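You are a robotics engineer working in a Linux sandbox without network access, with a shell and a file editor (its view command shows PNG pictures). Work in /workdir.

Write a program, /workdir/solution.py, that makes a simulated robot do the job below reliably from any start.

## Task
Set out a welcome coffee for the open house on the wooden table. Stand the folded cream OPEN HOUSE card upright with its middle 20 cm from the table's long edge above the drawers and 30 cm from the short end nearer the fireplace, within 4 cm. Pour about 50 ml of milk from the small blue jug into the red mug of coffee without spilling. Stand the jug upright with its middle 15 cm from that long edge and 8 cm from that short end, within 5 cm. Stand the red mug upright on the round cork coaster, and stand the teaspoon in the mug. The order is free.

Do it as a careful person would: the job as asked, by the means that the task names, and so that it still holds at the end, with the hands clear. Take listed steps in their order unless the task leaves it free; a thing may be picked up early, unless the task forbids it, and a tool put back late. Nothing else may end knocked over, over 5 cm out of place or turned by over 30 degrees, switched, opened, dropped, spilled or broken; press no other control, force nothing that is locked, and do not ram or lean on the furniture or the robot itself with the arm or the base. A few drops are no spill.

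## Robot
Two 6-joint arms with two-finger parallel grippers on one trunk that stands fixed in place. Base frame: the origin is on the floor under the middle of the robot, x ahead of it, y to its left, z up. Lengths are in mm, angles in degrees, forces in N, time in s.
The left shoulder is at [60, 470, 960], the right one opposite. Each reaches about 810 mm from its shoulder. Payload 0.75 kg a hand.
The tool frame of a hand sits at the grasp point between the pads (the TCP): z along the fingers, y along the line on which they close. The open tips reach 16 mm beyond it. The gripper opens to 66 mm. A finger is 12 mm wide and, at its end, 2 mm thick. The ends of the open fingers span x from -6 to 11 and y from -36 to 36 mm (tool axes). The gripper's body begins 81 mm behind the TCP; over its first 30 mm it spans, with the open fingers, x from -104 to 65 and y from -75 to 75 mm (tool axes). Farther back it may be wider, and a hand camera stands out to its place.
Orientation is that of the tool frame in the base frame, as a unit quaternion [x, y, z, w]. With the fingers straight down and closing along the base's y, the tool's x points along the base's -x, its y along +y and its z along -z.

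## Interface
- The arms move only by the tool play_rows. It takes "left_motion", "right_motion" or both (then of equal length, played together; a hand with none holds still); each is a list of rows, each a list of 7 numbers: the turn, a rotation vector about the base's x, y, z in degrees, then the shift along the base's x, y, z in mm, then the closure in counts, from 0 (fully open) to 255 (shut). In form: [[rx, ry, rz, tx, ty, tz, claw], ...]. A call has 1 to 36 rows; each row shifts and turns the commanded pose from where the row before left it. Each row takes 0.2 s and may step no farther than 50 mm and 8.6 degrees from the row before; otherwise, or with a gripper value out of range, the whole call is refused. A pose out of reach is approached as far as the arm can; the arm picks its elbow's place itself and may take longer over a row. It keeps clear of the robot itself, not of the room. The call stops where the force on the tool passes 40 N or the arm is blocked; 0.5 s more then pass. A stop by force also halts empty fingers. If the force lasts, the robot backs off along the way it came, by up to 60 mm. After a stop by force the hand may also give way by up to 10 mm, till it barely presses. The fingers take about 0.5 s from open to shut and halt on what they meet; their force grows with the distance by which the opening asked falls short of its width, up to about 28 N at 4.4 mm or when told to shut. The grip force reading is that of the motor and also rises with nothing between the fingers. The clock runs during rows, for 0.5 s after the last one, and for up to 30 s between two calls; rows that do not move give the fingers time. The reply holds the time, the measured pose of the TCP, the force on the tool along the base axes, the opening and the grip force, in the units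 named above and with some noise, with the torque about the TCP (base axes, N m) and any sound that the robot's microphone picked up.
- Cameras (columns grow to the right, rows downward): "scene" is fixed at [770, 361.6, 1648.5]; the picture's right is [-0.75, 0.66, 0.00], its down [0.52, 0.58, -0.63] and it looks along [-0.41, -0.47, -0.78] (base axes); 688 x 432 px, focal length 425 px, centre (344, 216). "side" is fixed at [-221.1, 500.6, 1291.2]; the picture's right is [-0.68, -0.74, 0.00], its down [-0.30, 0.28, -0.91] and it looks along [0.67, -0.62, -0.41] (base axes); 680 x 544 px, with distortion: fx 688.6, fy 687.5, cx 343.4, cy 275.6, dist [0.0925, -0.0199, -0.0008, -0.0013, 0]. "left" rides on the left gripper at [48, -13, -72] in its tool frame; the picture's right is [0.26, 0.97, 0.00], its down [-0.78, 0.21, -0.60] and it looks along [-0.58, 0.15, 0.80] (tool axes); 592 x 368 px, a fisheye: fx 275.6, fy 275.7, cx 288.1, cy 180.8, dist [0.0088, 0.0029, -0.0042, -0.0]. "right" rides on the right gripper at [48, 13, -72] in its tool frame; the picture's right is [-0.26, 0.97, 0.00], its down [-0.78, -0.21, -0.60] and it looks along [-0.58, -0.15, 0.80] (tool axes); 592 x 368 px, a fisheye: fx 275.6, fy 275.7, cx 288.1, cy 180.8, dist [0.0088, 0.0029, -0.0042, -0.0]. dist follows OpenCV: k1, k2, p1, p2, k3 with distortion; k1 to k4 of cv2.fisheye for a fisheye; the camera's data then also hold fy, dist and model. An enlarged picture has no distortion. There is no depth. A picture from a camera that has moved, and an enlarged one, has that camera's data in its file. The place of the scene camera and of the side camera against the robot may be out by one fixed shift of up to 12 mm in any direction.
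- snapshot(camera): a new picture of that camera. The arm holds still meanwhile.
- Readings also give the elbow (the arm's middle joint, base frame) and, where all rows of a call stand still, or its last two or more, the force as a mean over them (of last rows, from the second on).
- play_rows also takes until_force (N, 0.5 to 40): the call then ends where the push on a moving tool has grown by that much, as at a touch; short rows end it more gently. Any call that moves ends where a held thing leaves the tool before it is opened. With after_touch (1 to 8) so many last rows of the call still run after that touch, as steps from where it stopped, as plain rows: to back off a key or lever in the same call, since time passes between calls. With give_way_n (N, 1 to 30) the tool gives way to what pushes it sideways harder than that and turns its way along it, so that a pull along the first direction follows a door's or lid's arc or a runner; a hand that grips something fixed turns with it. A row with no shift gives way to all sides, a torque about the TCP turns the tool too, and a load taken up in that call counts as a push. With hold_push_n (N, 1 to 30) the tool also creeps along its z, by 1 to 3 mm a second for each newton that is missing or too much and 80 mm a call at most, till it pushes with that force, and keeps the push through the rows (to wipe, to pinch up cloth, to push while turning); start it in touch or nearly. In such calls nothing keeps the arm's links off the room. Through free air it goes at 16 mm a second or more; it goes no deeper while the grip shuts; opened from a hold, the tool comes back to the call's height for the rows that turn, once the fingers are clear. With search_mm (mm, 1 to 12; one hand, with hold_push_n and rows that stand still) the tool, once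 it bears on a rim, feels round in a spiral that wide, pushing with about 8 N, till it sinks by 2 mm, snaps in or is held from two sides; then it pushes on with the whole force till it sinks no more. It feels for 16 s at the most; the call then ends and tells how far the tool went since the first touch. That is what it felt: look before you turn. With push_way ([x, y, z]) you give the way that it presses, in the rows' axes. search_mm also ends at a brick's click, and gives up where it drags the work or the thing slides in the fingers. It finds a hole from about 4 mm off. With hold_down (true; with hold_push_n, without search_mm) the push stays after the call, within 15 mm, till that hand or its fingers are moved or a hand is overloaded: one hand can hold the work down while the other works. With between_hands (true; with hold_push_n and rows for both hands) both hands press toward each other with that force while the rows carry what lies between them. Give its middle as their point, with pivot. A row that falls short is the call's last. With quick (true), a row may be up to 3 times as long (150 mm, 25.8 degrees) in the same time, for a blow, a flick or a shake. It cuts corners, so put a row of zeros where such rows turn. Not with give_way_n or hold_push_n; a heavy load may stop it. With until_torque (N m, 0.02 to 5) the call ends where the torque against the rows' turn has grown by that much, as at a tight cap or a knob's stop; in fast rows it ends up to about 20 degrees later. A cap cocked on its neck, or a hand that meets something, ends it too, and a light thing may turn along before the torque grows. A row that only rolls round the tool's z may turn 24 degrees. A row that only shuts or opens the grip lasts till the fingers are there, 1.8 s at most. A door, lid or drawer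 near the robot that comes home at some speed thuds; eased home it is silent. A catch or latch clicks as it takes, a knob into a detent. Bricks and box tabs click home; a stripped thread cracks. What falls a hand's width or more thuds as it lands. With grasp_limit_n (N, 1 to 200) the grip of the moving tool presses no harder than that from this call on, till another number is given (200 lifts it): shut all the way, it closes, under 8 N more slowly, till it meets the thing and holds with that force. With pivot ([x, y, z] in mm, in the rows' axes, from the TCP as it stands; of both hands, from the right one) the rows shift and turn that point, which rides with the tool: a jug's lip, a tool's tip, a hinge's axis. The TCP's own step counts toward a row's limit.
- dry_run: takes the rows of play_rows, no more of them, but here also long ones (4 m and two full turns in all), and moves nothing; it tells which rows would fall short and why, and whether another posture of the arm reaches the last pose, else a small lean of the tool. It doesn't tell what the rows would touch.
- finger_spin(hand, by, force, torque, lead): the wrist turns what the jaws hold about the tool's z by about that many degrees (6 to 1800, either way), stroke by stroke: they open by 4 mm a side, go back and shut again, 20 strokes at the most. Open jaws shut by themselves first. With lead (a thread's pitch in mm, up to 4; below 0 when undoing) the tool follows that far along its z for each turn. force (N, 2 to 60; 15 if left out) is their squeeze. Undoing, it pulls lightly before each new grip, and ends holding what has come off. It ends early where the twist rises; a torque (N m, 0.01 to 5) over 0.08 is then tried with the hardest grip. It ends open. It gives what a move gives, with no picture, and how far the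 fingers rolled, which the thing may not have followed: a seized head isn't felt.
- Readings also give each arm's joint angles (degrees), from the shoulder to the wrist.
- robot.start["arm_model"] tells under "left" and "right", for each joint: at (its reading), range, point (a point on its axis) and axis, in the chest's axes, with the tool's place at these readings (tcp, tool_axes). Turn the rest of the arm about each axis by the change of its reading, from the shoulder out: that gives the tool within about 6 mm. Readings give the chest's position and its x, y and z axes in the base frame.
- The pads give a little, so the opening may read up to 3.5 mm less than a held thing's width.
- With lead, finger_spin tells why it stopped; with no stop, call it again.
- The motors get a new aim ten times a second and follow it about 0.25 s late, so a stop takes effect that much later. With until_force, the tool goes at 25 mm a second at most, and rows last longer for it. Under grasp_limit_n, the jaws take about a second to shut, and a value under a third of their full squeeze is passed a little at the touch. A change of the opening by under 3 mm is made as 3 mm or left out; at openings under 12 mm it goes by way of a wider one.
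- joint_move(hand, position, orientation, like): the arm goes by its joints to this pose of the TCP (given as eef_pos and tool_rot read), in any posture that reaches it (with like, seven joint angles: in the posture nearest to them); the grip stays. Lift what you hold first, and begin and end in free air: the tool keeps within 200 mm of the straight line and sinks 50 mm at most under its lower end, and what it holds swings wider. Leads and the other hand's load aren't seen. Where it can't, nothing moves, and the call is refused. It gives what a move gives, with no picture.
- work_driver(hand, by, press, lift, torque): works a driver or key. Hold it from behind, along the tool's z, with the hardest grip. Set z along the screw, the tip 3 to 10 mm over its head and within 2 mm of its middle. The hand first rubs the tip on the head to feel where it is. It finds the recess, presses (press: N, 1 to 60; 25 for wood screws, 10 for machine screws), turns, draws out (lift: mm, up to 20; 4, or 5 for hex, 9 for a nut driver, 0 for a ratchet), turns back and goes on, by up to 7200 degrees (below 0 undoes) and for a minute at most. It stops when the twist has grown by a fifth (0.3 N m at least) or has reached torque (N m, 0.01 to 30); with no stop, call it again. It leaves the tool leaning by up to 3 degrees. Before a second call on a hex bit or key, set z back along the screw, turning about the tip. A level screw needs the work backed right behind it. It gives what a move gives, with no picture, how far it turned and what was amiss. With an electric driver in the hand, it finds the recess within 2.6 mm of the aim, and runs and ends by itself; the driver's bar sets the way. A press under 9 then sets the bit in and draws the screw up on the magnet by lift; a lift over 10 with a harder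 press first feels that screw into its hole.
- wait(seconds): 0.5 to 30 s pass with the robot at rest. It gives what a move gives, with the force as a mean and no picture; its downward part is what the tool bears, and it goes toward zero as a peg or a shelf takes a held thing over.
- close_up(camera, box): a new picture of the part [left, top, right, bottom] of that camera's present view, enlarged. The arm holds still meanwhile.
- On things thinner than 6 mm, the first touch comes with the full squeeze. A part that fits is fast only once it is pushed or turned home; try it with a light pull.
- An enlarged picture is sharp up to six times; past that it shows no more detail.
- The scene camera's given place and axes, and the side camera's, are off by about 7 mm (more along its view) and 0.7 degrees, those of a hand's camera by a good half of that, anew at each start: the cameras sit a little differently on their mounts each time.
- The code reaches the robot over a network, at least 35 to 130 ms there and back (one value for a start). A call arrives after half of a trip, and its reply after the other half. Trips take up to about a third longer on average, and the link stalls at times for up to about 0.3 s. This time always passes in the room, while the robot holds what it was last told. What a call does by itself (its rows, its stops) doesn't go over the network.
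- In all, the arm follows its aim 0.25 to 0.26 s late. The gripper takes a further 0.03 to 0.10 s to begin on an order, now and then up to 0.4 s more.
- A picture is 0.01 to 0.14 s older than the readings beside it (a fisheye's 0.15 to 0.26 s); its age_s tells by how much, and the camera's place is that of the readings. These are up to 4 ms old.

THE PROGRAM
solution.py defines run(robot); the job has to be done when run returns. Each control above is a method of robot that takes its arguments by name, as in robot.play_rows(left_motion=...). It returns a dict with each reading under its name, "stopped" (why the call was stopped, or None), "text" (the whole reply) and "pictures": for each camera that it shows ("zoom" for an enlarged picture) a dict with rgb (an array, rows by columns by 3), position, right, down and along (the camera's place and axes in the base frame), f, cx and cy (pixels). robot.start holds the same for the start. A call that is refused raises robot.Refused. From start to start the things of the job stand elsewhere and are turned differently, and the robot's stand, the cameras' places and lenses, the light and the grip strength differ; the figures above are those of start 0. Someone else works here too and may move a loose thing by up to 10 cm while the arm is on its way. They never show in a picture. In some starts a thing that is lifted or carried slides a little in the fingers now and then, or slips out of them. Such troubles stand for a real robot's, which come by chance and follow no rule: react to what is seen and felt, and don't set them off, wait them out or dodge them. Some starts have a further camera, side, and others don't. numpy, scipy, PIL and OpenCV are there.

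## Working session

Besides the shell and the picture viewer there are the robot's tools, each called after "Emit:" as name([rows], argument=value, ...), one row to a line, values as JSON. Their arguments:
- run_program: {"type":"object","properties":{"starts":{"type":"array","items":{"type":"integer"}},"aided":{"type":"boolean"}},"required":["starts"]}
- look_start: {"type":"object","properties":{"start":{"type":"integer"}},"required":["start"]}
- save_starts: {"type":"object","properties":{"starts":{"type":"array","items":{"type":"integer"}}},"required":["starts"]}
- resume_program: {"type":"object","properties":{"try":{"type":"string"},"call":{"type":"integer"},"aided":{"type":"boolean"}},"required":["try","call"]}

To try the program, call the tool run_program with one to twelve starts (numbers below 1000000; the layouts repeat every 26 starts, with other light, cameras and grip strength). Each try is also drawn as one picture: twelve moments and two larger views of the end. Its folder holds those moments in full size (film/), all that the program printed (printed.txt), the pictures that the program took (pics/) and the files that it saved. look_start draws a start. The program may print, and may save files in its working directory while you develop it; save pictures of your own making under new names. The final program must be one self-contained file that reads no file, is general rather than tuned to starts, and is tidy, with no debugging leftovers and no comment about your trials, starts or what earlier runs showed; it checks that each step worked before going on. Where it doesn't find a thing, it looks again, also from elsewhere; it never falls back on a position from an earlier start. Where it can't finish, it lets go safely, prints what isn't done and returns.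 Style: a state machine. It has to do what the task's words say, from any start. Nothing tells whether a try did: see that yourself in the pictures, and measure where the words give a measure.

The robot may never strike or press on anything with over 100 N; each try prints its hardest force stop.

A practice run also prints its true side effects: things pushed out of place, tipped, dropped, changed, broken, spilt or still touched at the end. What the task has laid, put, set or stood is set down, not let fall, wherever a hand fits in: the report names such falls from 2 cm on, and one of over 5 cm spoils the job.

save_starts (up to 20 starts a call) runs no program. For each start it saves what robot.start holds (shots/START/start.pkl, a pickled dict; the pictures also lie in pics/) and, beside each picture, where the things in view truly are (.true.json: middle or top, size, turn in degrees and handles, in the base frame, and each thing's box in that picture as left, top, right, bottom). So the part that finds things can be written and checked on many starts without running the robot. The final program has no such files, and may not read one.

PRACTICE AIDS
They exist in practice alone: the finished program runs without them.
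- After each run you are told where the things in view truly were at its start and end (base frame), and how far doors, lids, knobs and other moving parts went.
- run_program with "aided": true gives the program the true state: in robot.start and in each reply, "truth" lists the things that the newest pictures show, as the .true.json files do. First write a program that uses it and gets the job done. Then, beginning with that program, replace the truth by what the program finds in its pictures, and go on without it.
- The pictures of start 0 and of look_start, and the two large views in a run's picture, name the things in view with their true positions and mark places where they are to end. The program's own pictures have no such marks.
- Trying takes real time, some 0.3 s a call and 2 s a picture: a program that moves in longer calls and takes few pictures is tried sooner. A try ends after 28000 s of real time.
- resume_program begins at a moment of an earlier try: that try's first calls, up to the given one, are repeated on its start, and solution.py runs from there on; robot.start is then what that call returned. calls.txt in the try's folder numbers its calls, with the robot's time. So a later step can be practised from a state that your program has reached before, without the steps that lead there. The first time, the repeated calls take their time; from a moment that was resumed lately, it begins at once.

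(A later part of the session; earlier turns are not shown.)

Emit:
run_program(starts=[520,521,522,523,524,525,526,527,528,529,530,531])

```text
start 520: the program ran to its end; ended at 835 s after 605 calls; force stops 0; side effects: none; picture: runs/039_start520/film.png
truly, at the start (base frame, mm): open house sign middle [566.0, -91.0, 788.0], turned 117.0 degrees; milk jug middle [381.0, 126.0, 810.0], turned 45.0 degrees; mug middle [454.0, 41.0, 807.0], turned 135.0 degrees; coaster top [523.0, 127.0, 766.0], turned 45.0 degrees; teaspoon middle [502.0, 233.0, 767.0], turned 135.0 degrees; coffee mug top [467.0, 28.0, 767.0], turned 135.0 degrees; coaster middle [523.0, 127.0, 763.0], turned 45.0 degrees
truly, at the end (base frame, mm): open house sign middle [617.0, 47.0, 788.0], turned 106.0 degrees; milk jug middle [420.0, 158.0, 810.0], turned -119.0 degrees; mug middle [541.0, 127.0, 813.0], turned 0.0 degrees; coaster top [523.0, 127.0, 766.0], turned 45.0 degrees; teaspoon middle [517.0, 134.0, 830.0], turned -49.0 degrees; coffee mug top [523.0, 127.0, 773.0], turned 0.0 degrees
truly, parts that move: clipboard clip turns from -6 (shut) to 28 (open) degrees: -4.5 at the start, -4.5 to -4.5 on the way, -4.5 at the end; left table drawer slides from 0 (shut) to 330 (open) mm: 0 at the start, 0 to 0 on the way, 0 at the end; ink pad lid turns from 0 (shut) to 178 (open) degrees: 178 at the start, 178 to 178 on the way, 178 at the end; red zero key slides from 0 (shut) to 6 (open) mm: -0 at the start, -0 to -0 on the way, -0 at the end; count key slides from 0 (shut) to 6 (open) mm: -0 at the start, -0 to -0 on the way, -0 at the end; tens wheel turns from -10 (shut) to 334 (open) degrees: -0 at the start, -0 to -0 on the way, -0 at the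 end; ones wheel turns from -10 (shut) to 334 (open) degrees: -0 at the start, -0 to -0 on the way, -0 at the end
The coffee is set out (50 ml of milk poured)

start 521: the program ran to its end; ended at 703 s after 551 calls; force stops 0; side effects: none; picture: runs/039_start521/film.png
truly, at the start (base frame, mm): open house sign middle [521.0, -9.0, 788.0], turned -14.0 degrees; milk jug middle [257.0, 185.0, 810.0], turned 131.0 degrees; mug middle [388.0, 71.0, 807.0], turned 53.0 degrees; coaster top [453.0, 198.0, 766.0], turned 45.0 degrees; teaspoon middle [431.0, 304.0, 767.0], turned 135.0 degrees; coffee mug top [378.0, 57.0, 767.0], turned 53.0 degrees; coaster middle [453.0, 198.0, 763.0], turned 45.0 degrees
truly, at the end (base frame, mm): open house sign middle [545.0, 106.0, 788.0], turned 15.0 degrees; milk jug middle [350.0, 231.0, 810.0], turned -120.0 degrees; mug middle [465.0, 210.0, 813.0], turned 44.0 degrees; coaster top [453.0, 197.0, 766.0], turned 45.0 degrees; teaspoon middle [466.0, 200.0, 833.0], turned -168.0 degrees; coffee mug top [453.0, 198.0, 773.0], turned 44.0 degrees
truly, parts that move: clipboard clip turns from -6 (shut) to 28 (open) degrees: -4.5 at the start, -4.5 to -4.5 on the way, -4.5 at the end; left table drawer slides from 0 (shut) to 330 (open) mm: 0 at the start, 0 to 0 on the way, 0 at the end; red zero key slides from 0 (shut) to 6 (open) mm: -0 at the start, -0 to -0 on the way, -0 at the end; count key slides from 0 (shut) to 6 (open) mm: -0 at the start, -0 to -0 on the way, -0 at the end; tens wheel turns from -10 (shut) to 334 (open) degrees: -0 at the start, -0 to -0 on the way, -0 at the end; ones wheel turns from -10 (shut) to 334 (open) degrees: -0 at the start, -0 to -0 on the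 way, -0 at the end; ink pad lid turns from 0 (shut) to 178 (open) degrees: 178 at the start, 178 to 178 on the way, 178 at the end; left number wheel turns from 0 (shut) to 360 (open) degrees: 0 at the start, 0 to 0 on the way, 0 at the end
the jug has slid in the fingers
The coffee is set out (52 ml of milk poured)

start 522: the program ran to its end; ended at 810 s after 640 calls; force stops 0; side effects: none; picture: runs/039_start522/film.png
truly, at the start (base frame, mm): open house sign middle [468.0, 35.0, 788.0], turned 46.0 degrees; milk jug middle [345.0, 232.0, 810.0], turned 45.0 degrees; mug middle [401.0, 114.0, 807.0], turned 52.0 degrees; coaster top [488.0, 233.0, 766.0], turned 45.0 degrees; teaspoon middle [467.0, 339.0, 767.0], turned 135.0 degrees; coffee mug top [390.0, 100.0, 767.0], turned 52.0 degrees; coaster middle [488.0, 233.0, 763.0], turned 45.0 degrees
truly, at the end (base frame, mm): open house sign middle [582.0, 154.0, 788.0], turned 105.0 degrees; milk jug middle [385.0, 268.0, 810.0], turned -120.0 degrees; mug middle [504.0, 240.0, 813.0], turned 30.0 degrees; coaster top [489.0, 233.0, 766.0], turned 45.0 degrees; teaspoon middle [500.0, 236.0, 832.0], turned -162.0 degrees; coffee mug top [489.0, 231.0, 773.0], turned 30.0 degrees
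truly, parts that move: clipboard clip turns from -6 (shut) to 28 (open) degrees: -4.5 at the start, -4.5 to -4.5 on the way, -4.5 at the end; left table drawer slides from 0 (shut) to 330 (open) mm: 0 at the start, 0 to 0 on the way, 0 at the end; ink pad lid turns from 0 (shut) to 178 (open) degrees: 178 at the start, 178 to 178 on the way, 178 at the end; red zero key slides from 0 (shut) to 6 (open) mm: -0 at the start, -0 to -0 on the way, -0 at the end; count key slides from 0 (shut) to 6 (open) mm: -0 at the start, -0 to -0 on the way, -0 at the end
The coffee is set out (50 ml of milk poured)

start 523: the program ran to its end; ended at 716 s after 576 calls; force stops 0; side effects: none; picture: runs/039_start523/film.png
truly, at the start (base frame, mm): open house sign middle [478.0, -54.0, 788.0], turned 140.0 degrees; milk jug middle [269.0, 179.0, 810.0], turned -141.0 degrees; mug middle [380.0, 108.0, 807.0], turned -48.0 degrees; coaster top [453.0, 198.0, 766.0], turned 45.0 degrees; teaspoon middle [431.0, 304.0, 767.0], turned 135.0 degrees; coffee mug top [368.0, 121.0, 767.0], turned -48.0 degrees; coaster middle [453.0, 198.0, 763.0], turned 45.0 degrees
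truly, at the end (base frame, mm): open house sign middle [551.0, 113.0, 788.0], turned 134.0 degrees; milk jug middle [351.0, 229.0, 810.0], turned -120.0 degrees; mug middle [466.0, 200.0, 813.0], turned 30.0 degrees; coaster top [451.0, 192.0, 766.0], turned 45.0 degrees; teaspoon middle [462.0, 192.0, 831.0], turned -176.0 degrees; coffee mug top [451.0, 191.0, 773.0], turned 30.0 degrees
truly, parts that move: clipboard clip turns from -6 (shut) to 28 (open) degrees: -4.5 at the start, -4.5 to -4.5 on the way, -4.5 at the end; left table drawer slides from 0 (shut) to 330 (open) mm: 0 at the start, 0 to 0 on the way, 0 at the end; ink pad lid turns from 0 (shut) to 178 (open) degrees: 178 at the start, 178 to 178 on the way, 178 at the end; red zero key slides from 0 (shut) to 6 (open) mm: -0 at the start, -0 to -0 on the way, -0 at the end; count key slides from 0 (shut) to 6 (open) mm: -0 at the start, -0 to -0 on the way, -0 at the end; tens wheel turns from -10 (shut) to 334 (open) degrees: -0 at the start, -0 to -0 on the way, -0 at the end
carry: the left arm was stopped: stopped in row 5 (left hand): the held thing left the tool; the commanded pose is now the measured one
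lower: the left arm was stopped: stopped in row 4 (left hand): the held thing left the tool; the commanded pose is now the measured one
The coffee is set out (52 ml of milk poured)

start 524: the program ran to its end; ended at 630 s after 537 calls; force stops 0; side effects: none; picture: runs/039_start524/film.png
truly, at the start (base frame, mm): open house sign middle [551.0, -50.0, 788.0], turned 2.0 degrees; milk jug middle [267.0, 143.0, 810.0], turned 59.0 degrees; mug middle [355.0, 35.0, 807.0], turned 49.0 degrees; coaster top [453.0, 127.0, 766.0], turned 45.0 degrees; teaspoon middle [431.0, 233.0, 767.0], turned 135.0 degrees; coffee mug top [343.0, 22.0, 767.0], turned 49.0 degrees; coaster middle [453.0, 127.0, 763.0], turned 45.0 degrees; sign-in sheet middle [603.0, 307.0, 763.0], its own corners [[428.0, 285.0, 763.0], [581.0, 132.0, 764.0], [778.0, 329.0, 764.0], [626.0, 482.0, 764.0]], 100% lying open; clipboard middle [615.0, 318.0, 769.0], turned 45.0 degrees
truly, at the end (base frame, mm): open house sign middle [548.0, 37.0, 788.0], turned 30.0 degrees; milk jug middle [352.0, 160.0, 810.0], turned -135.0 degrees; mug middle [468.0, 138.0, 813.0], turned 46.0 degrees; coaster top [453.0, 127.0, 766.0], turned 45.0 degrees; teaspoon middle [466.0, 124.0, 831.0], turned 176.0 degrees; coffee mug top [455.0, 126.0, 773.0], turned 46.0 degrees
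truly, parts that move: clipboard clip turns from -6 (shut) to 28 (open) degrees: -4.5 at the start, -4.5 to -4.5 on the way, -4.5 at the end; left table drawer slides from 0 (shut) to 330 (open) mm: 0 at the start, 0 to 0 on the way, 0 at the end; ink pad lid turns from 0 (shut) to 178 (open) degrees: 178 at the start, 178 to 178 on the way, 178 at the end; red zero key slides from 0 (shut) to 6 (open) mm: -0 at the start, -0 to -0 on the way, -0 at the end; count key slides from 0 (shut) to 6 (open) mm: -0 at the start, -0 to -0 on the way, -0 at the end; left number wheel turns from 0 (shut) to 360 (open) degrees: 0 at the start, 0 to 0 on the way, 0 at the end; middle number wheel turns from 0 (shut) to 360 (open) degrees: 0 at the start, 0 to 0 on the way, 0 at the end
The coffee is set out (52 ml of milk poured)

start 525: the program ran to its end; ended at 645 s after 496 calls; force stops 0; side effects: none; picture: runs/039_start525/film.png
truly, at the start (base frame, mm): open house sign middle [533.0, -59.0, 788.0], turned 23.0 degrees; milk jug middle [310.0, 197.0, 810.0], turned 45.0 degrees; mug middle [392.0, 75.0, 807.0], turned -48.0 degrees; coaster top [453.0, 198.0, 766.0], turned 45.0 degrees; teaspoon middle [431.0, 304.0, 767.0], turned 135.0 degrees; coffee mug top [380.0, 88.0, 767.0], turned -48.0 degrees; coaster middle [453.0, 198.0, 763.0], turned 45.0 degrees
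truly, at the end (base frame, mm): open house sign middle [529.0, 106.0, 788.0], turned 30.0 degrees; milk jug middle [349.0, 231.0, 810.0], turned -120.0 degrees; mug middle [468.0, 206.0, 813.0], turned 30.0 degrees; coaster top [453.0, 198.0, 766.0], turned 45.0 degrees; teaspoon middle [461.0, 197.0, 830.0], turned -179.0 degrees; coffee mug top [452.0, 198.0, 773.0], turned 30.0 degrees; sign-in sheet middle [603.0, 377.0, 763.0], its own corners [[428.0, 355.0, 763.0], [581.0, 202.0, 764.0], [778.0, 399.0, 764.0], [626.0, 552.0, 764.0]], 100% lying open
truly, parts that move: left table drawer slides from 0 (shut) to 330 (open) mm: 0 at the start, 0 to 0 on the way, 0 at the end; clipboard clip turns from -6 (shut) to 28 (open) degrees: -4.5 at the start, -4.5 to -4.5 on the way, -4.5 at the end; ink pad lid turns from 0 (shut) to 178 (open) degrees: 178 at the start, 178 to 178 on the way, 178 at the end; red zero key slides from 0 (shut) to 6 (open) mm: -0 at the start, -0 to -0 on the way, -0 at the end; tens wheel turns from -10 (shut) to 334 (open) degrees: -0 at the start, -0 to -0 on the way, -0 at the end; count key slides from 0 (shut) to 6 (open) mm: -0 at the start, -0 to -0 on the way, -0 at the end; key box lid turns from 0 (shut) to 110 (open) degrees: -0 at the start, -0 to -0 on the way, -0 at the end; left number wheel turns from 0 (shut) to 360 (open) degrees: 0 at the start, 0 to 0 on the way, 0 at the end
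The coffee is set out (51 ml of milk poured)

start 526: the program ran to its end; ended at 613 s after 484 calls; force stops 0; side effects: none; picture: runs/039_start526/film.png
truly, at the start (base frame, mm): open house sign middle [548.0, 5.0, 788.0], turned 120.0 degrees; milk jug middle [287.0, 227.0, 810.0], turned 59.0 degrees; mug middle [348.0, 101.0, 807.0], turned -37.0 degrees; coaster top [453.0, 198.0, 766.0], turned 45.0 degrees; teaspoon middle [431.0, 304.0, 767.0], turned 135.0 degrees; coffee mug top [334.0, 112.0, 767.0], turned -37.0 degrees; coaster middle [453.0, 198.0, 763.0], turned 45.0 degrees; sign-in sheet middle [603.0, 377.0, 763.0], its own corners [[428.0, 355.0, 763.0], [581.0, 202.0, 764.0], [778.0, 399.0, 764.0], [626.0, 552.0, 764.0]], 100% lying open; clipboard middle [615.0, 389.0, 769.0], turned 45.0 degrees
truly, at the end (base frame, mm): open house sign middle [548.0, 114.0, 788.0], turned 120.0 degrees; milk jug middle [351.0, 232.0, 810.0], turned -135.0 degrees; mug middle [471.0, 198.0, 813.0], turned 0.0 degrees; coaster top [453.0, 198.0, 766.0], turned 45.0 degrees; teaspoon middle [466.0, 203.0, 832.0], turned -158.0 degrees; coffee mug top [453.0, 198.0, 773.0], turned 0.0 degrees; sign-in sheet middle [603.0, 377.0, 763.0], its own corners [[428.0, 355.0, 763.0], [581.0, 202.0, 764.0], [778.0, 399.0, 764.0], [626.0, 552.0, 764.0]], 100% lying open
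truly, parts that move: left table drawer slides from 0 (shut) to 330 (open) mm: 0 at the start, 0 to 0 on the way, 0 at the end; clipboard clip turns from -6 (shut) to 28 (open) degrees: -4.5 at the start, -4.5 to -4.5 on the way, -4.5 at the end; ink pad lid turns from 0 (shut) to 178 (open) degrees: 178 at the start, 178 to 178 on the way, 178 at the end; count key slides from 0 (shut) to 6 (open) mm: -0 at the start, -0 to -0 on the way, -0 at the end; red zero key slides from 0 (shut) to 6 (open) mm: -0 at the start, -0 to -0 on the way, -0 at the end; left number wheel turns from 0 (shut) to 360 (open) degrees: 0 at the start, 0 to 0 on the way, 0 at the end; middle number wheel turns from 0 (shut) to 360 (open) degrees: 0 at the start, 0 to 0 on the way, 0 at the end; tens wheel turns from -10 (shut) to 334 (open) degrees: -0 at the start, -0 to -0 on the way, -0 at the end
The coffee is set out (51 ml of milk poured)

start 527: the program ran to its end; ended at 625 s after 556 calls; force stops 0; side effects: none; picture: runs/039_start527/film.png
truly, at the start (base frame, mm): open house sign middle [383.0, -368.0, 788.0], turned 159.0 degrees; milk jug middle [313.0, -42.0, 810.0], turned -3.0 degrees; mug middle [314.0, -205.0, 807.0], turned -102.0 degrees; coaster top [460.0, -180.0, 766.0], turned 0.0 degrees; teaspoon middle [520.0, -90.0, 767.0], turned 90.0 degrees; coffee mug top [318.0, -187.0, 767.0], turned -102.0 degrees; red zero key middle [569.0, -559.0, 783.0], slid to -0.0 (shut 0.0, open 6.0); visitor card middle [600.0, -390.0, 760.0], its own corners [[562.0, -327.0, 760.0], [562.0, -454.0, 760.0], [638.0, -454.0, 760.0], [638.0, -327.0, 760.0]], 100% lying open; count key middle [569.0, -592.0, 783.0], slid to -0.0 (shut 0.0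, open 6.0); tens wheel middle [611.0, -572.0, 792.0], turned to -0.0 degrees (shut -10.0, open 334.0); coaster middle [460.0, -180.0, 763.0], turned 0.0 degrees; ones wheel middle [611.0, -587.0, 792.0], turned to -0.0 degrees (shut -10.0, open 334.0); pen middle [630.0, -495.0, 765.0], turned 4.0 degrees; visitor counter middle [592.0, -580.0, 785.0], turned 0.0 degrees
truly, at the end (base frame, mm): open house sign middle [473.0, -301.0, 788.0], turned 180.0 degrees; milk jug middle [416.0, -75.0, 810.0], turned 105.0 degrees; mug middle [456.0, -197.0, 813.0], turned -105.0 degrees; coaster top [460.0, -180.0, 766.0], turned 0.0 degrees; teaspoon middle [463.0, -197.0, 834.0], turned 87.0 degrees; coffee mug top [461.0, -180.0, 773.0], turned -105.0 degrees; red zero key middle [569.0, -559.0, 783.0], slid to -0.0 (shut 0.0, open 6.0); count key middle [569.0, -592.0, 783.0], slid to -0.0 (shut 0.0, open 6.0); tens wheel middle [611.0, -572.0, 792.0], turned to -0.0 degrees (shut -10.0, open 334.0); ones wheel middle [611.0, -587.0, 792.0], turned to -0.0 degrees (shut -10.0, open 334.0); visitor counter middle [592.0, -580.0, 785.0], turned 0.0 degrees; left number wheel middle [579.0, -681.0, 790.0], turned to 0.0 degrees (shut 0.0, open 360.0); middle number wheel middle [579.0, -700.0, 790.0], turned to 0.0 degrees (shut 0.0, open 360.0); right number wheel middle [579.0, -719.0, 790.0], turned to 0.0 degrees (shut 0.0, open 360.0); pen middle [630.0, -495.0, 765.0], turned 4.0 degrees; visitor card middle [600.0, -390.0, 760.0], its own corners [[562.0, -327.0, 760.0], [562.0, -454.0, 760.0], [638.0, -454.0, 760.0], [638.0, -327.0, 760.0]], 100% lying open
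truly, parts that move: red zero key slides from 0 (shut) to 6 (open) mm: -0 at the start, -0 to -0 on the way, -0 at the end; count key slides from 0 (shut) to 6 (open) mm: -0 at the start, -0 to -0 on the way, -0 at the end; tens wheel turns from -10 (shut) to 334 (open) degrees: -0 at the start, -0 to -0 on the way, -0 at the end; ones wheel turns from -10 (shut) to 334 (open) degrees: -0 at the start, -0 to -0 on the way, -0 at the end; left number wheel turns from 0 (shut) to 360 (open) degrees: 0 at the start, 0 to 0 on the way, 0 at the end; middle number wheel turns from 0 (shut) to 360 (open) degrees: 0 at the start, 0 to 0 on the way, 0 at the end; right number wheel turns from 0 (shut) to 360 (open) degrees: 0 at the start, 0 to 0 on the way, 0 at the end; clipboard clip turns from -6 (shut) to 28 (open) degrees: -4.5 at the start, -4.5 to -4.5 on the way, -4.5 at the end
carry: the right arm was stopped: stopped in row 5 (right hand): the held thing left the tool; the commanded pose is now the measured one
The coffee is set out (53 ml of milk poured)

start 528: the program ran to its end; ended at 750 s after 619 calls; force stops 0; side effects: none; picture: runs/039_start528/film.png
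truly, at the start (base frame, mm): open house sign middle [474.0, -49.0, 788.0], turned -42.0 degrees; milk jug middle [274.0, 204.0, 810.0], turned 39.0 degrees; mug middle [394.0, 53.0, 807.0], turned 108.0 degrees; coaster top [453.0, 198.0, 766.0], turned 45.0 degrees; teaspoon middle [431.0, 304.0, 767.0], turned 135.0 degrees; coffee mug top [400.0, 36.0, 767.0], turned 108.0 degrees; coaster middle [453.0, 198.0, 763.0], turned 45.0 degrees; sign-in sheet middle [603.0, 377.0, 763.0], its own corners [[428.0, 355.0, 763.0], [581.0, 202.0, 764.0], [779.0, 399.0, 764.0], [626.0, 552.0, 764.0]], 100% lying open; clipboard middle [615.0, 389.0, 769.0], turned 45.0 degrees
truly, at the end (base frame, mm): open house sign middle [546.0, 115.0, 788.0], turned -89.0 degrees; milk jug middle [349.0, 230.0, 810.0], turned -120.0 degrees; mug middle [453.0, 215.0, 813.0], turned 90.0 degrees; coaster top [453.0, 198.0, 766.0], turned 45.0 degrees; teaspoon middle [465.0, 198.0, 832.0], turned -178.0 degrees; coffee mug top [453.0, 197.0, 773.0], turned 90.0 degrees
truly, parts that move: left table drawer slides from 0 (shut) to 330 (open) mm: 0 at the start, 0 to 0 on the way, 0 at the end; clipboard clip turns from -6 (shut) to 28 (open) degrees: -4.5 at the start, -4.5 to -4.5 on the way, -4.5 at the end; ink pad lid turns from 0 (shut) to 178 (open) degrees: 178 at the start, 178 to 178 on the way, 178 at the end; red zero key slides from 0 (shut) to 6 (open) mm: -0 at the start, -0 to -0 on the way, -0 at the end; count key slides from 0 (shut) to 6 (open) mm: -0 at the start, -0 to -0 on the way, -0 at the end; ones wheel turns from -10 (shut) to 334 (open) degrees: -0 at the start, -0 to -0 on the way, -0 at the end; tens wheel turns from -10 (shut) to 334 (open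) degrees: -0 at the start, -0 to -0 on the way, -0 at the end
things are not where they were
The coffee is set out (52 ml of milk poured)

start 529: the program ran to its end; ended at 703 s after 587 calls; force stops 0; side effects: none; picture: runs/039_start529/film.png
truly, at the start (base frame, mm): open house sign middle [494.0, -35.0, 788.0], turned -76.0 degrees; milk jug middle [287.0, 182.0, 810.0], turned 41.0 degrees; mug middle [366.0, 86.0, 807.0], turned -164.0 degrees; coaster top [453.0, 198.0, 766.0], turned 45.0 degrees; teaspoon middle [431.0, 304.0, 767.0], turned 135.0 degrees; coffee mug top [383.0, 90.0, 767.0], turned -164.0 degrees; coaster middle [453.0, 198.0, 763.0], turned 45.0 degrees; sign-in sheet middle [603.0, 377.0, 763.0], its own corners [[428.0, 355.0, 763.0], [581.0, 202.0, 764.0], [779.0, 399.0, 764.0], [626.0, 552.0, 764.0]], 100% lying open; clipboard middle [615.0, 389.0, 769.0], turned 45.0 degrees; clipboard clip middle [705.0, 478.0, 775.0], turned to -4.5 degrees (shut -6.0, open 28.0)
truly, at the end (base frame, mm): open house sign middle [549.0, 118.0, 788.0], turned -75.0 degrees; milk jug middle [351.0, 232.0, 810.0], turned -135.0 degrees; mug middle [459.0, 215.0, 813.0], turned 74.0 degrees; coaster top [453.0, 198.0, 766.0], turned 45.0 degrees; teaspoon middle [453.0, 210.0, 832.0], turned -84.0 degrees; coffee mug top [454.0, 198.0, 773.0], turned 74.0 degrees; sign-in sheet middle [603.0, 377.0, 763.0], its own corners [[428.0, 355.0, 763.0], [581.0, 202.0, 764.0], [779.0, 399.0, 764.0], [626.0, 552.0, 764.0]], 100% lying open
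truly, parts that move: clipboard clip turns from -6 (shut) to 28 (open) degrees: -4.5 at the start, -4.5 to -4.5 on the way, -4.5 at the end; left table drawer slides from 0 (shut) to 330 (open) mm: 0 at the start, 0 to 0 on the way, 0 at the end; ink pad lid turns from 0 (shut) to 178 (open) degrees: 178 at the start, 178 to 178 on the way, 178 at the end; red zero key slides from 0 (shut) to 6 (open) mm: -0 at the start, -0 to -0 on the way, -0 at the end; tens wheel turns from -10 (shut) to 334 (open) degrees: -0 at the start, -0 to -0 on the way, -0 at the end; ones wheel turns from -10 (shut) to 334 (open) degrees: -0 at the start, -0 to -0 on the way, -0 at the end; count key slides from 0 (shut) to 6 (open) mm: -0 at the start, -0 to -0 on the way, -0 at the end; left number wheel turns from 0 (shut) to 360 (open) degrees: 0 at the start, 0 to 0 on the way, 0 at the end
things are not where they were
the jug has slid in the fingers
The coffee is set out (53 ml of milk poured)

start 530: the program ran to its end; ended at 845 s after 691 calls; force stops 0; side effects: none; picture: runs/039_start530/film.png
truly, at the start (base frame, mm): open house sign middle [496.0, -23.0, 788.0], turned 44.0 degrees; milk jug middle [269.0, 182.0, 810.0], turned 132.0 degrees; mug middle [395.0, 64.0, 807.0], turned 83.0 degrees; coaster top [453.0, 198.0, 766.0], turned 45.0 degrees; teaspoon middle [431.0, 304.0, 767.0], turned 135.0 degrees; coffee mug top [392.0, 46.0, 767.0], turned 83.0 degrees; coaster middle [453.0, 198.0, 763.0], turned 45.0 degrees
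truly, at the end (base frame, mm): open house sign middle [546.0, 117.0, 788.0], turned 106.0 degrees; milk jug middle [346.0, 230.0, 810.0], turned -119.0 degrees; mug middle [462.0, 214.0, 813.0], turned 61.0 degrees; coaster top [453.0, 197.0, 766.0], turned 45.0 degrees; teaspoon middle [463.0, 197.0, 831.0], turned 167.0 degrees; coffee mug top [453.0, 198.0, 773.0], turned 61.0 degrees
truly, parts that move: left table drawer slides from 0 (shut) to 330 (open) mm: 0 at the start, 0 to 0 on the way, 0 at the end; clipboard clip turns from -6 (shut) to 28 (open) degrees: -4.5 at the start, -4.5 to -4.5 on the way, -4.5 at the end; red zero key slides from 0 (shut) to 6 (open) mm: -0 at the start, -0 to -0 on the way, -0 at the end; count key slides from 0 (shut) to 6 (open) mm: -0 at the start, -0 to -0 on the way, -0 at the end; tens wheel turns from -10 (shut) to 334 (open) degrees: -0 at the start, -0 to -0 on the way, -0 at the end; ones wheel turns from -10 (shut) to 334 (open) degrees: -0 at the start, -0 to -0 on the way, -0 at the end; ink pad lid turns from 0 (shut) to 178 (open) degrees: 178 at the start, 178 to 178 on the way, 178 at the end
The coffee is set out (50 ml of milk poured)

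start 531: the program ran to its end; ended at 716 s after 590 calls; force stops 0; side effects: none; picture: runs/039_start531/film.png
truly, at the start (base frame, mm): open house sign middle [323.0, -362.0, 788.0], turned -177.0 degrees; milk jug middle [356.0, -56.0, 810.0], turned 13.0 degrees; mug middle [341.0, -188.0, 807.0], turned -107.0 degrees; coaster top [460.0, -180.0, 766.0], turned 0.0 degrees; teaspoon middle [520.0, -90.0, 767.0], turned 90.0 degrees; coffee mug top [346.0, -171.0, 767.0], turned -107.0 degrees
truly, at the end (base frame, mm): open house sign middle [470.0, -301.0, 788.0], turned -180.0 degrees; milk jug middle [408.0, -73.0, 810.0], turned 150.0 degrees; mug middle [456.0, -196.0, 813.0], turned -104.0 degrees; coaster top [460.0, -180.0, 766.0], turned 0.0 degrees; teaspoon middle [465.0, -192.0, 832.0], turned 103.0 degrees; coffee mug top [461.0, -179.0, 773.0], turned -104.0 degrees; red zero key middle [569.0, -559.0, 783.0], slid to -0.0 (shut 0.0, open 6.0); count key middle [569.0, -592.0, 783.0], slid to -0.0 (shut 0.0, open 6.0); tens wheel middle [611.0, -572.0, 792.0], turned to -0.0 degrees (shut -10.0, open 334.0); ones wheel middle [611.0, -587.0, 792.0], turned to -0.0 degrees (shut -10.0, open 334.0); visitor counter middle [592.0, -580.0, 785.0], turned 0.0 degrees; left number wheel middle [579.0, -681.0, 790.0], turned to 0.0 degrees (shut 0.0, open 360.0); middle number wheel middle [579.0, -700.0, 790.0], turned to 0.0 degrees (shut 0.0, open 360.0); right number wheel middle [579.0, -719.0, 790.0], turned to 0.0 degrees (shut 0.0, open 360.0); pen middle [630.0, -495.0, 765.0], turned 4.0 degrees
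truly, parts that move: red zero key slides from 0 (shut) to 6 (open) mm: -0 at the start, -0 to -0 on the way, -0 at the end; count key slides from 0 (shut) to 6 (open) mm: -0 at the start, -0 to -0 on the way, -0 at the end; left number wheel turns from 0 (shut) to 360 (open) degrees: 0 at the start, 0 to 0 on the way, 0 at the end; middle number wheel turns from 0 (shut) to 360 (open) degrees: 0 at the start, 0 to 0 on the way, 0 at the end; right number wheel turns from 0 (shut) to 360 (open) degrees: 0 at the start, 0 to 0 on the way, 0 at the end; left table drawer slides from 0 (shut) to 330 (open) mm: 0 at the start, 0 to 0 on the way, 0 at the end; clipboard clip turns from -6 (shut) to 28 (open) degrees: -4.5 at the start, -4.5 to -4.5 on the way, -4.5 at the end; ink pad lid turns from 0 (shut) to 178 (open) degrees: 178 at the start, 178 to 178 on the way, 178 at the end
the jug has slid in the fingers
The coffee is set out (54 ml of milk poured)
```

```bash
cd /workdir; python - <<'E'
import numpy as np
# start: coaster at start, card end, jug end, mug axis end, coaster end
R={520:((523,127),(617,47),(420,158),(523,127),(523,127)),521:((453,198),(545,106),(350,231),(453,198),(453,197)),
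522:((488,233),(582,154),(385,268),(489,231),(489,233)),523:((453,198),(551,113),(351,229),(451,191),(451,192)),
524:((453,127),(548,37),(352,160),(455,126),(453,127)),525:((453,198),(529,106),(349,231),(452,198),(453,198)),
526:((453,198),(548,114),(351,232),(453,198),(453,198)),527:((460,-180),(473,-301),(416,-75),(461,-180),(460,-180)),
528:((453,198),(546,115),(349,230),(453,197),(453,198)),529:((453,198),(549,118),(351,232),(454,198),(453,198)),
530:((453,198),(546,117),(346,230),(453,198),(453,197)),531:((460,-180),(470,-301),(408,-73),(461,-179),(460,-180))}
for s,v in R.items():
    c,card,jug,mug,ce=map(np.array,v); z=s%26 in(7,11)
    print(s,'card %.0f jug %.0f mug %.0f mm off'%(np.linalg.norm(card-c-((10,-120) if z else (92,-78))),np.linalg.norm(jug-c-((-40,100) if z else (-99,42))),np.linalg.norm(mug-ce)))
E
cat > dev/ends2.py <<'E'
import cv2,glob,sys,numpy as np
ims=[]
for d in sorted(glob.glob('/workdir/runs/%s_*'%sys.argv[1])):
    im=cv2.imread(d+'/film.png')[600:,:640]; im=cv2.resize(im,(512,320),interpolation=cv2.INTER_AREA)
    cv2.putText(im,d.split('start')[1],(8,30),0,0.9,(0,255,255),2); ims.append(im)
while len(ims)%3: ims.append(0*ims[0])
cv2.imwrite('/tmp/ends.png',np.vstack([np.hstack(ims[k:k+3]) for k in range(0,len(ims),3)]))
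E
python dev/ends2.py 039
```

```text
520 card 3 jug 12 mug 0 mm off
521 card 14 jug 10 mug 1 mm off
522 card 2 jug 8 mug 2 mm off
523 card 9 jug 11 mug 1 mm off
524 card 12 jug 9 mug 2 mm off
525 card 21 jug 10 mug 1 mm off
526 card 7 jug 9 mug 0 mm off
527 card 3 jug 6 mug 1 mm off
528 card 5 jug 11 mug 1 mm off
529 card 4 jug 9 mug 1 mm off
530 card 3 jug 13 mug 1 mm off
531 card 1 jug 14 mug 1 mm off
```

View /tmp/ends.png

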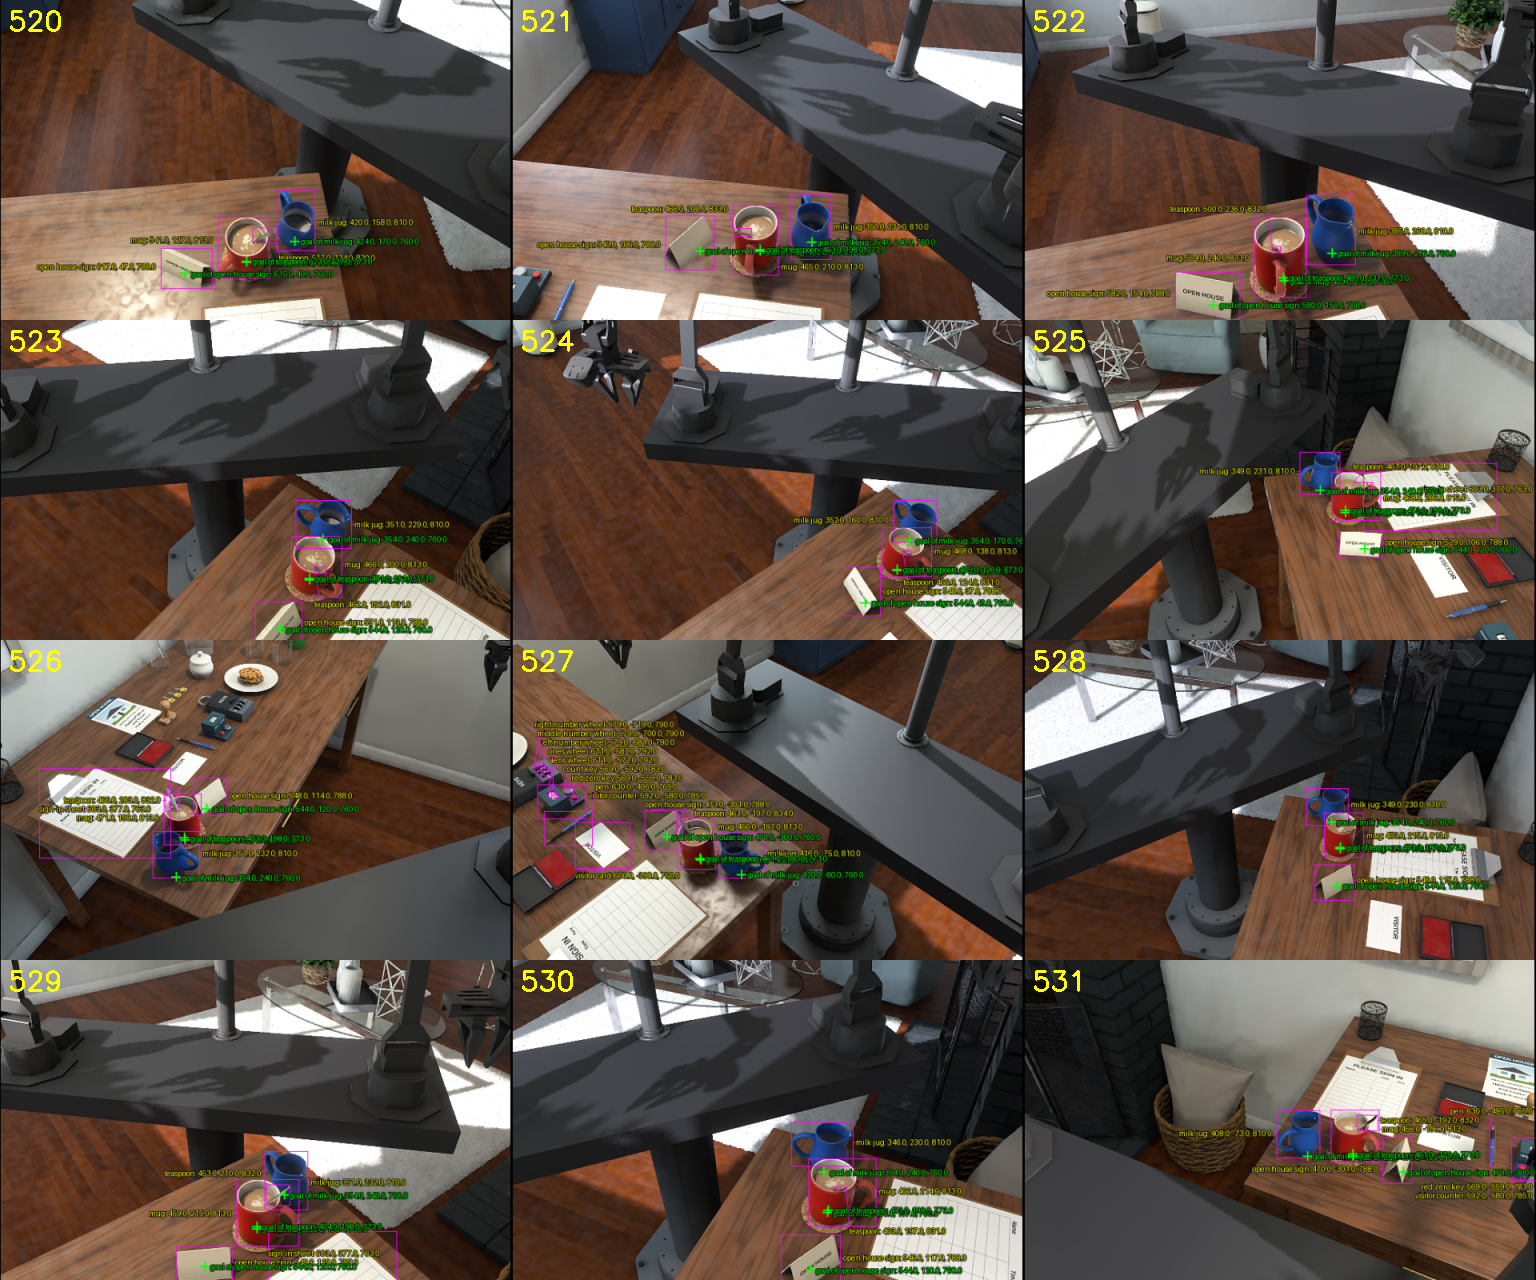

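```bash
cd /workdir; cmp solution.py runs/039_start520/solution.py && echo identical
for s in 523 527; do grep -n 'left the tool\|grasp_limit' runs/039_start$s/calls.txt | head -3; done; head -3 runs/039_start523/calls.txt; ls runs/039_start523
```

```text
identical
1 3.2 s joint_move
2 7.2 s play_rows
3 8.1 s joint_move
calls.txt
film
film.png
pics
printed.txt
solution.py
```

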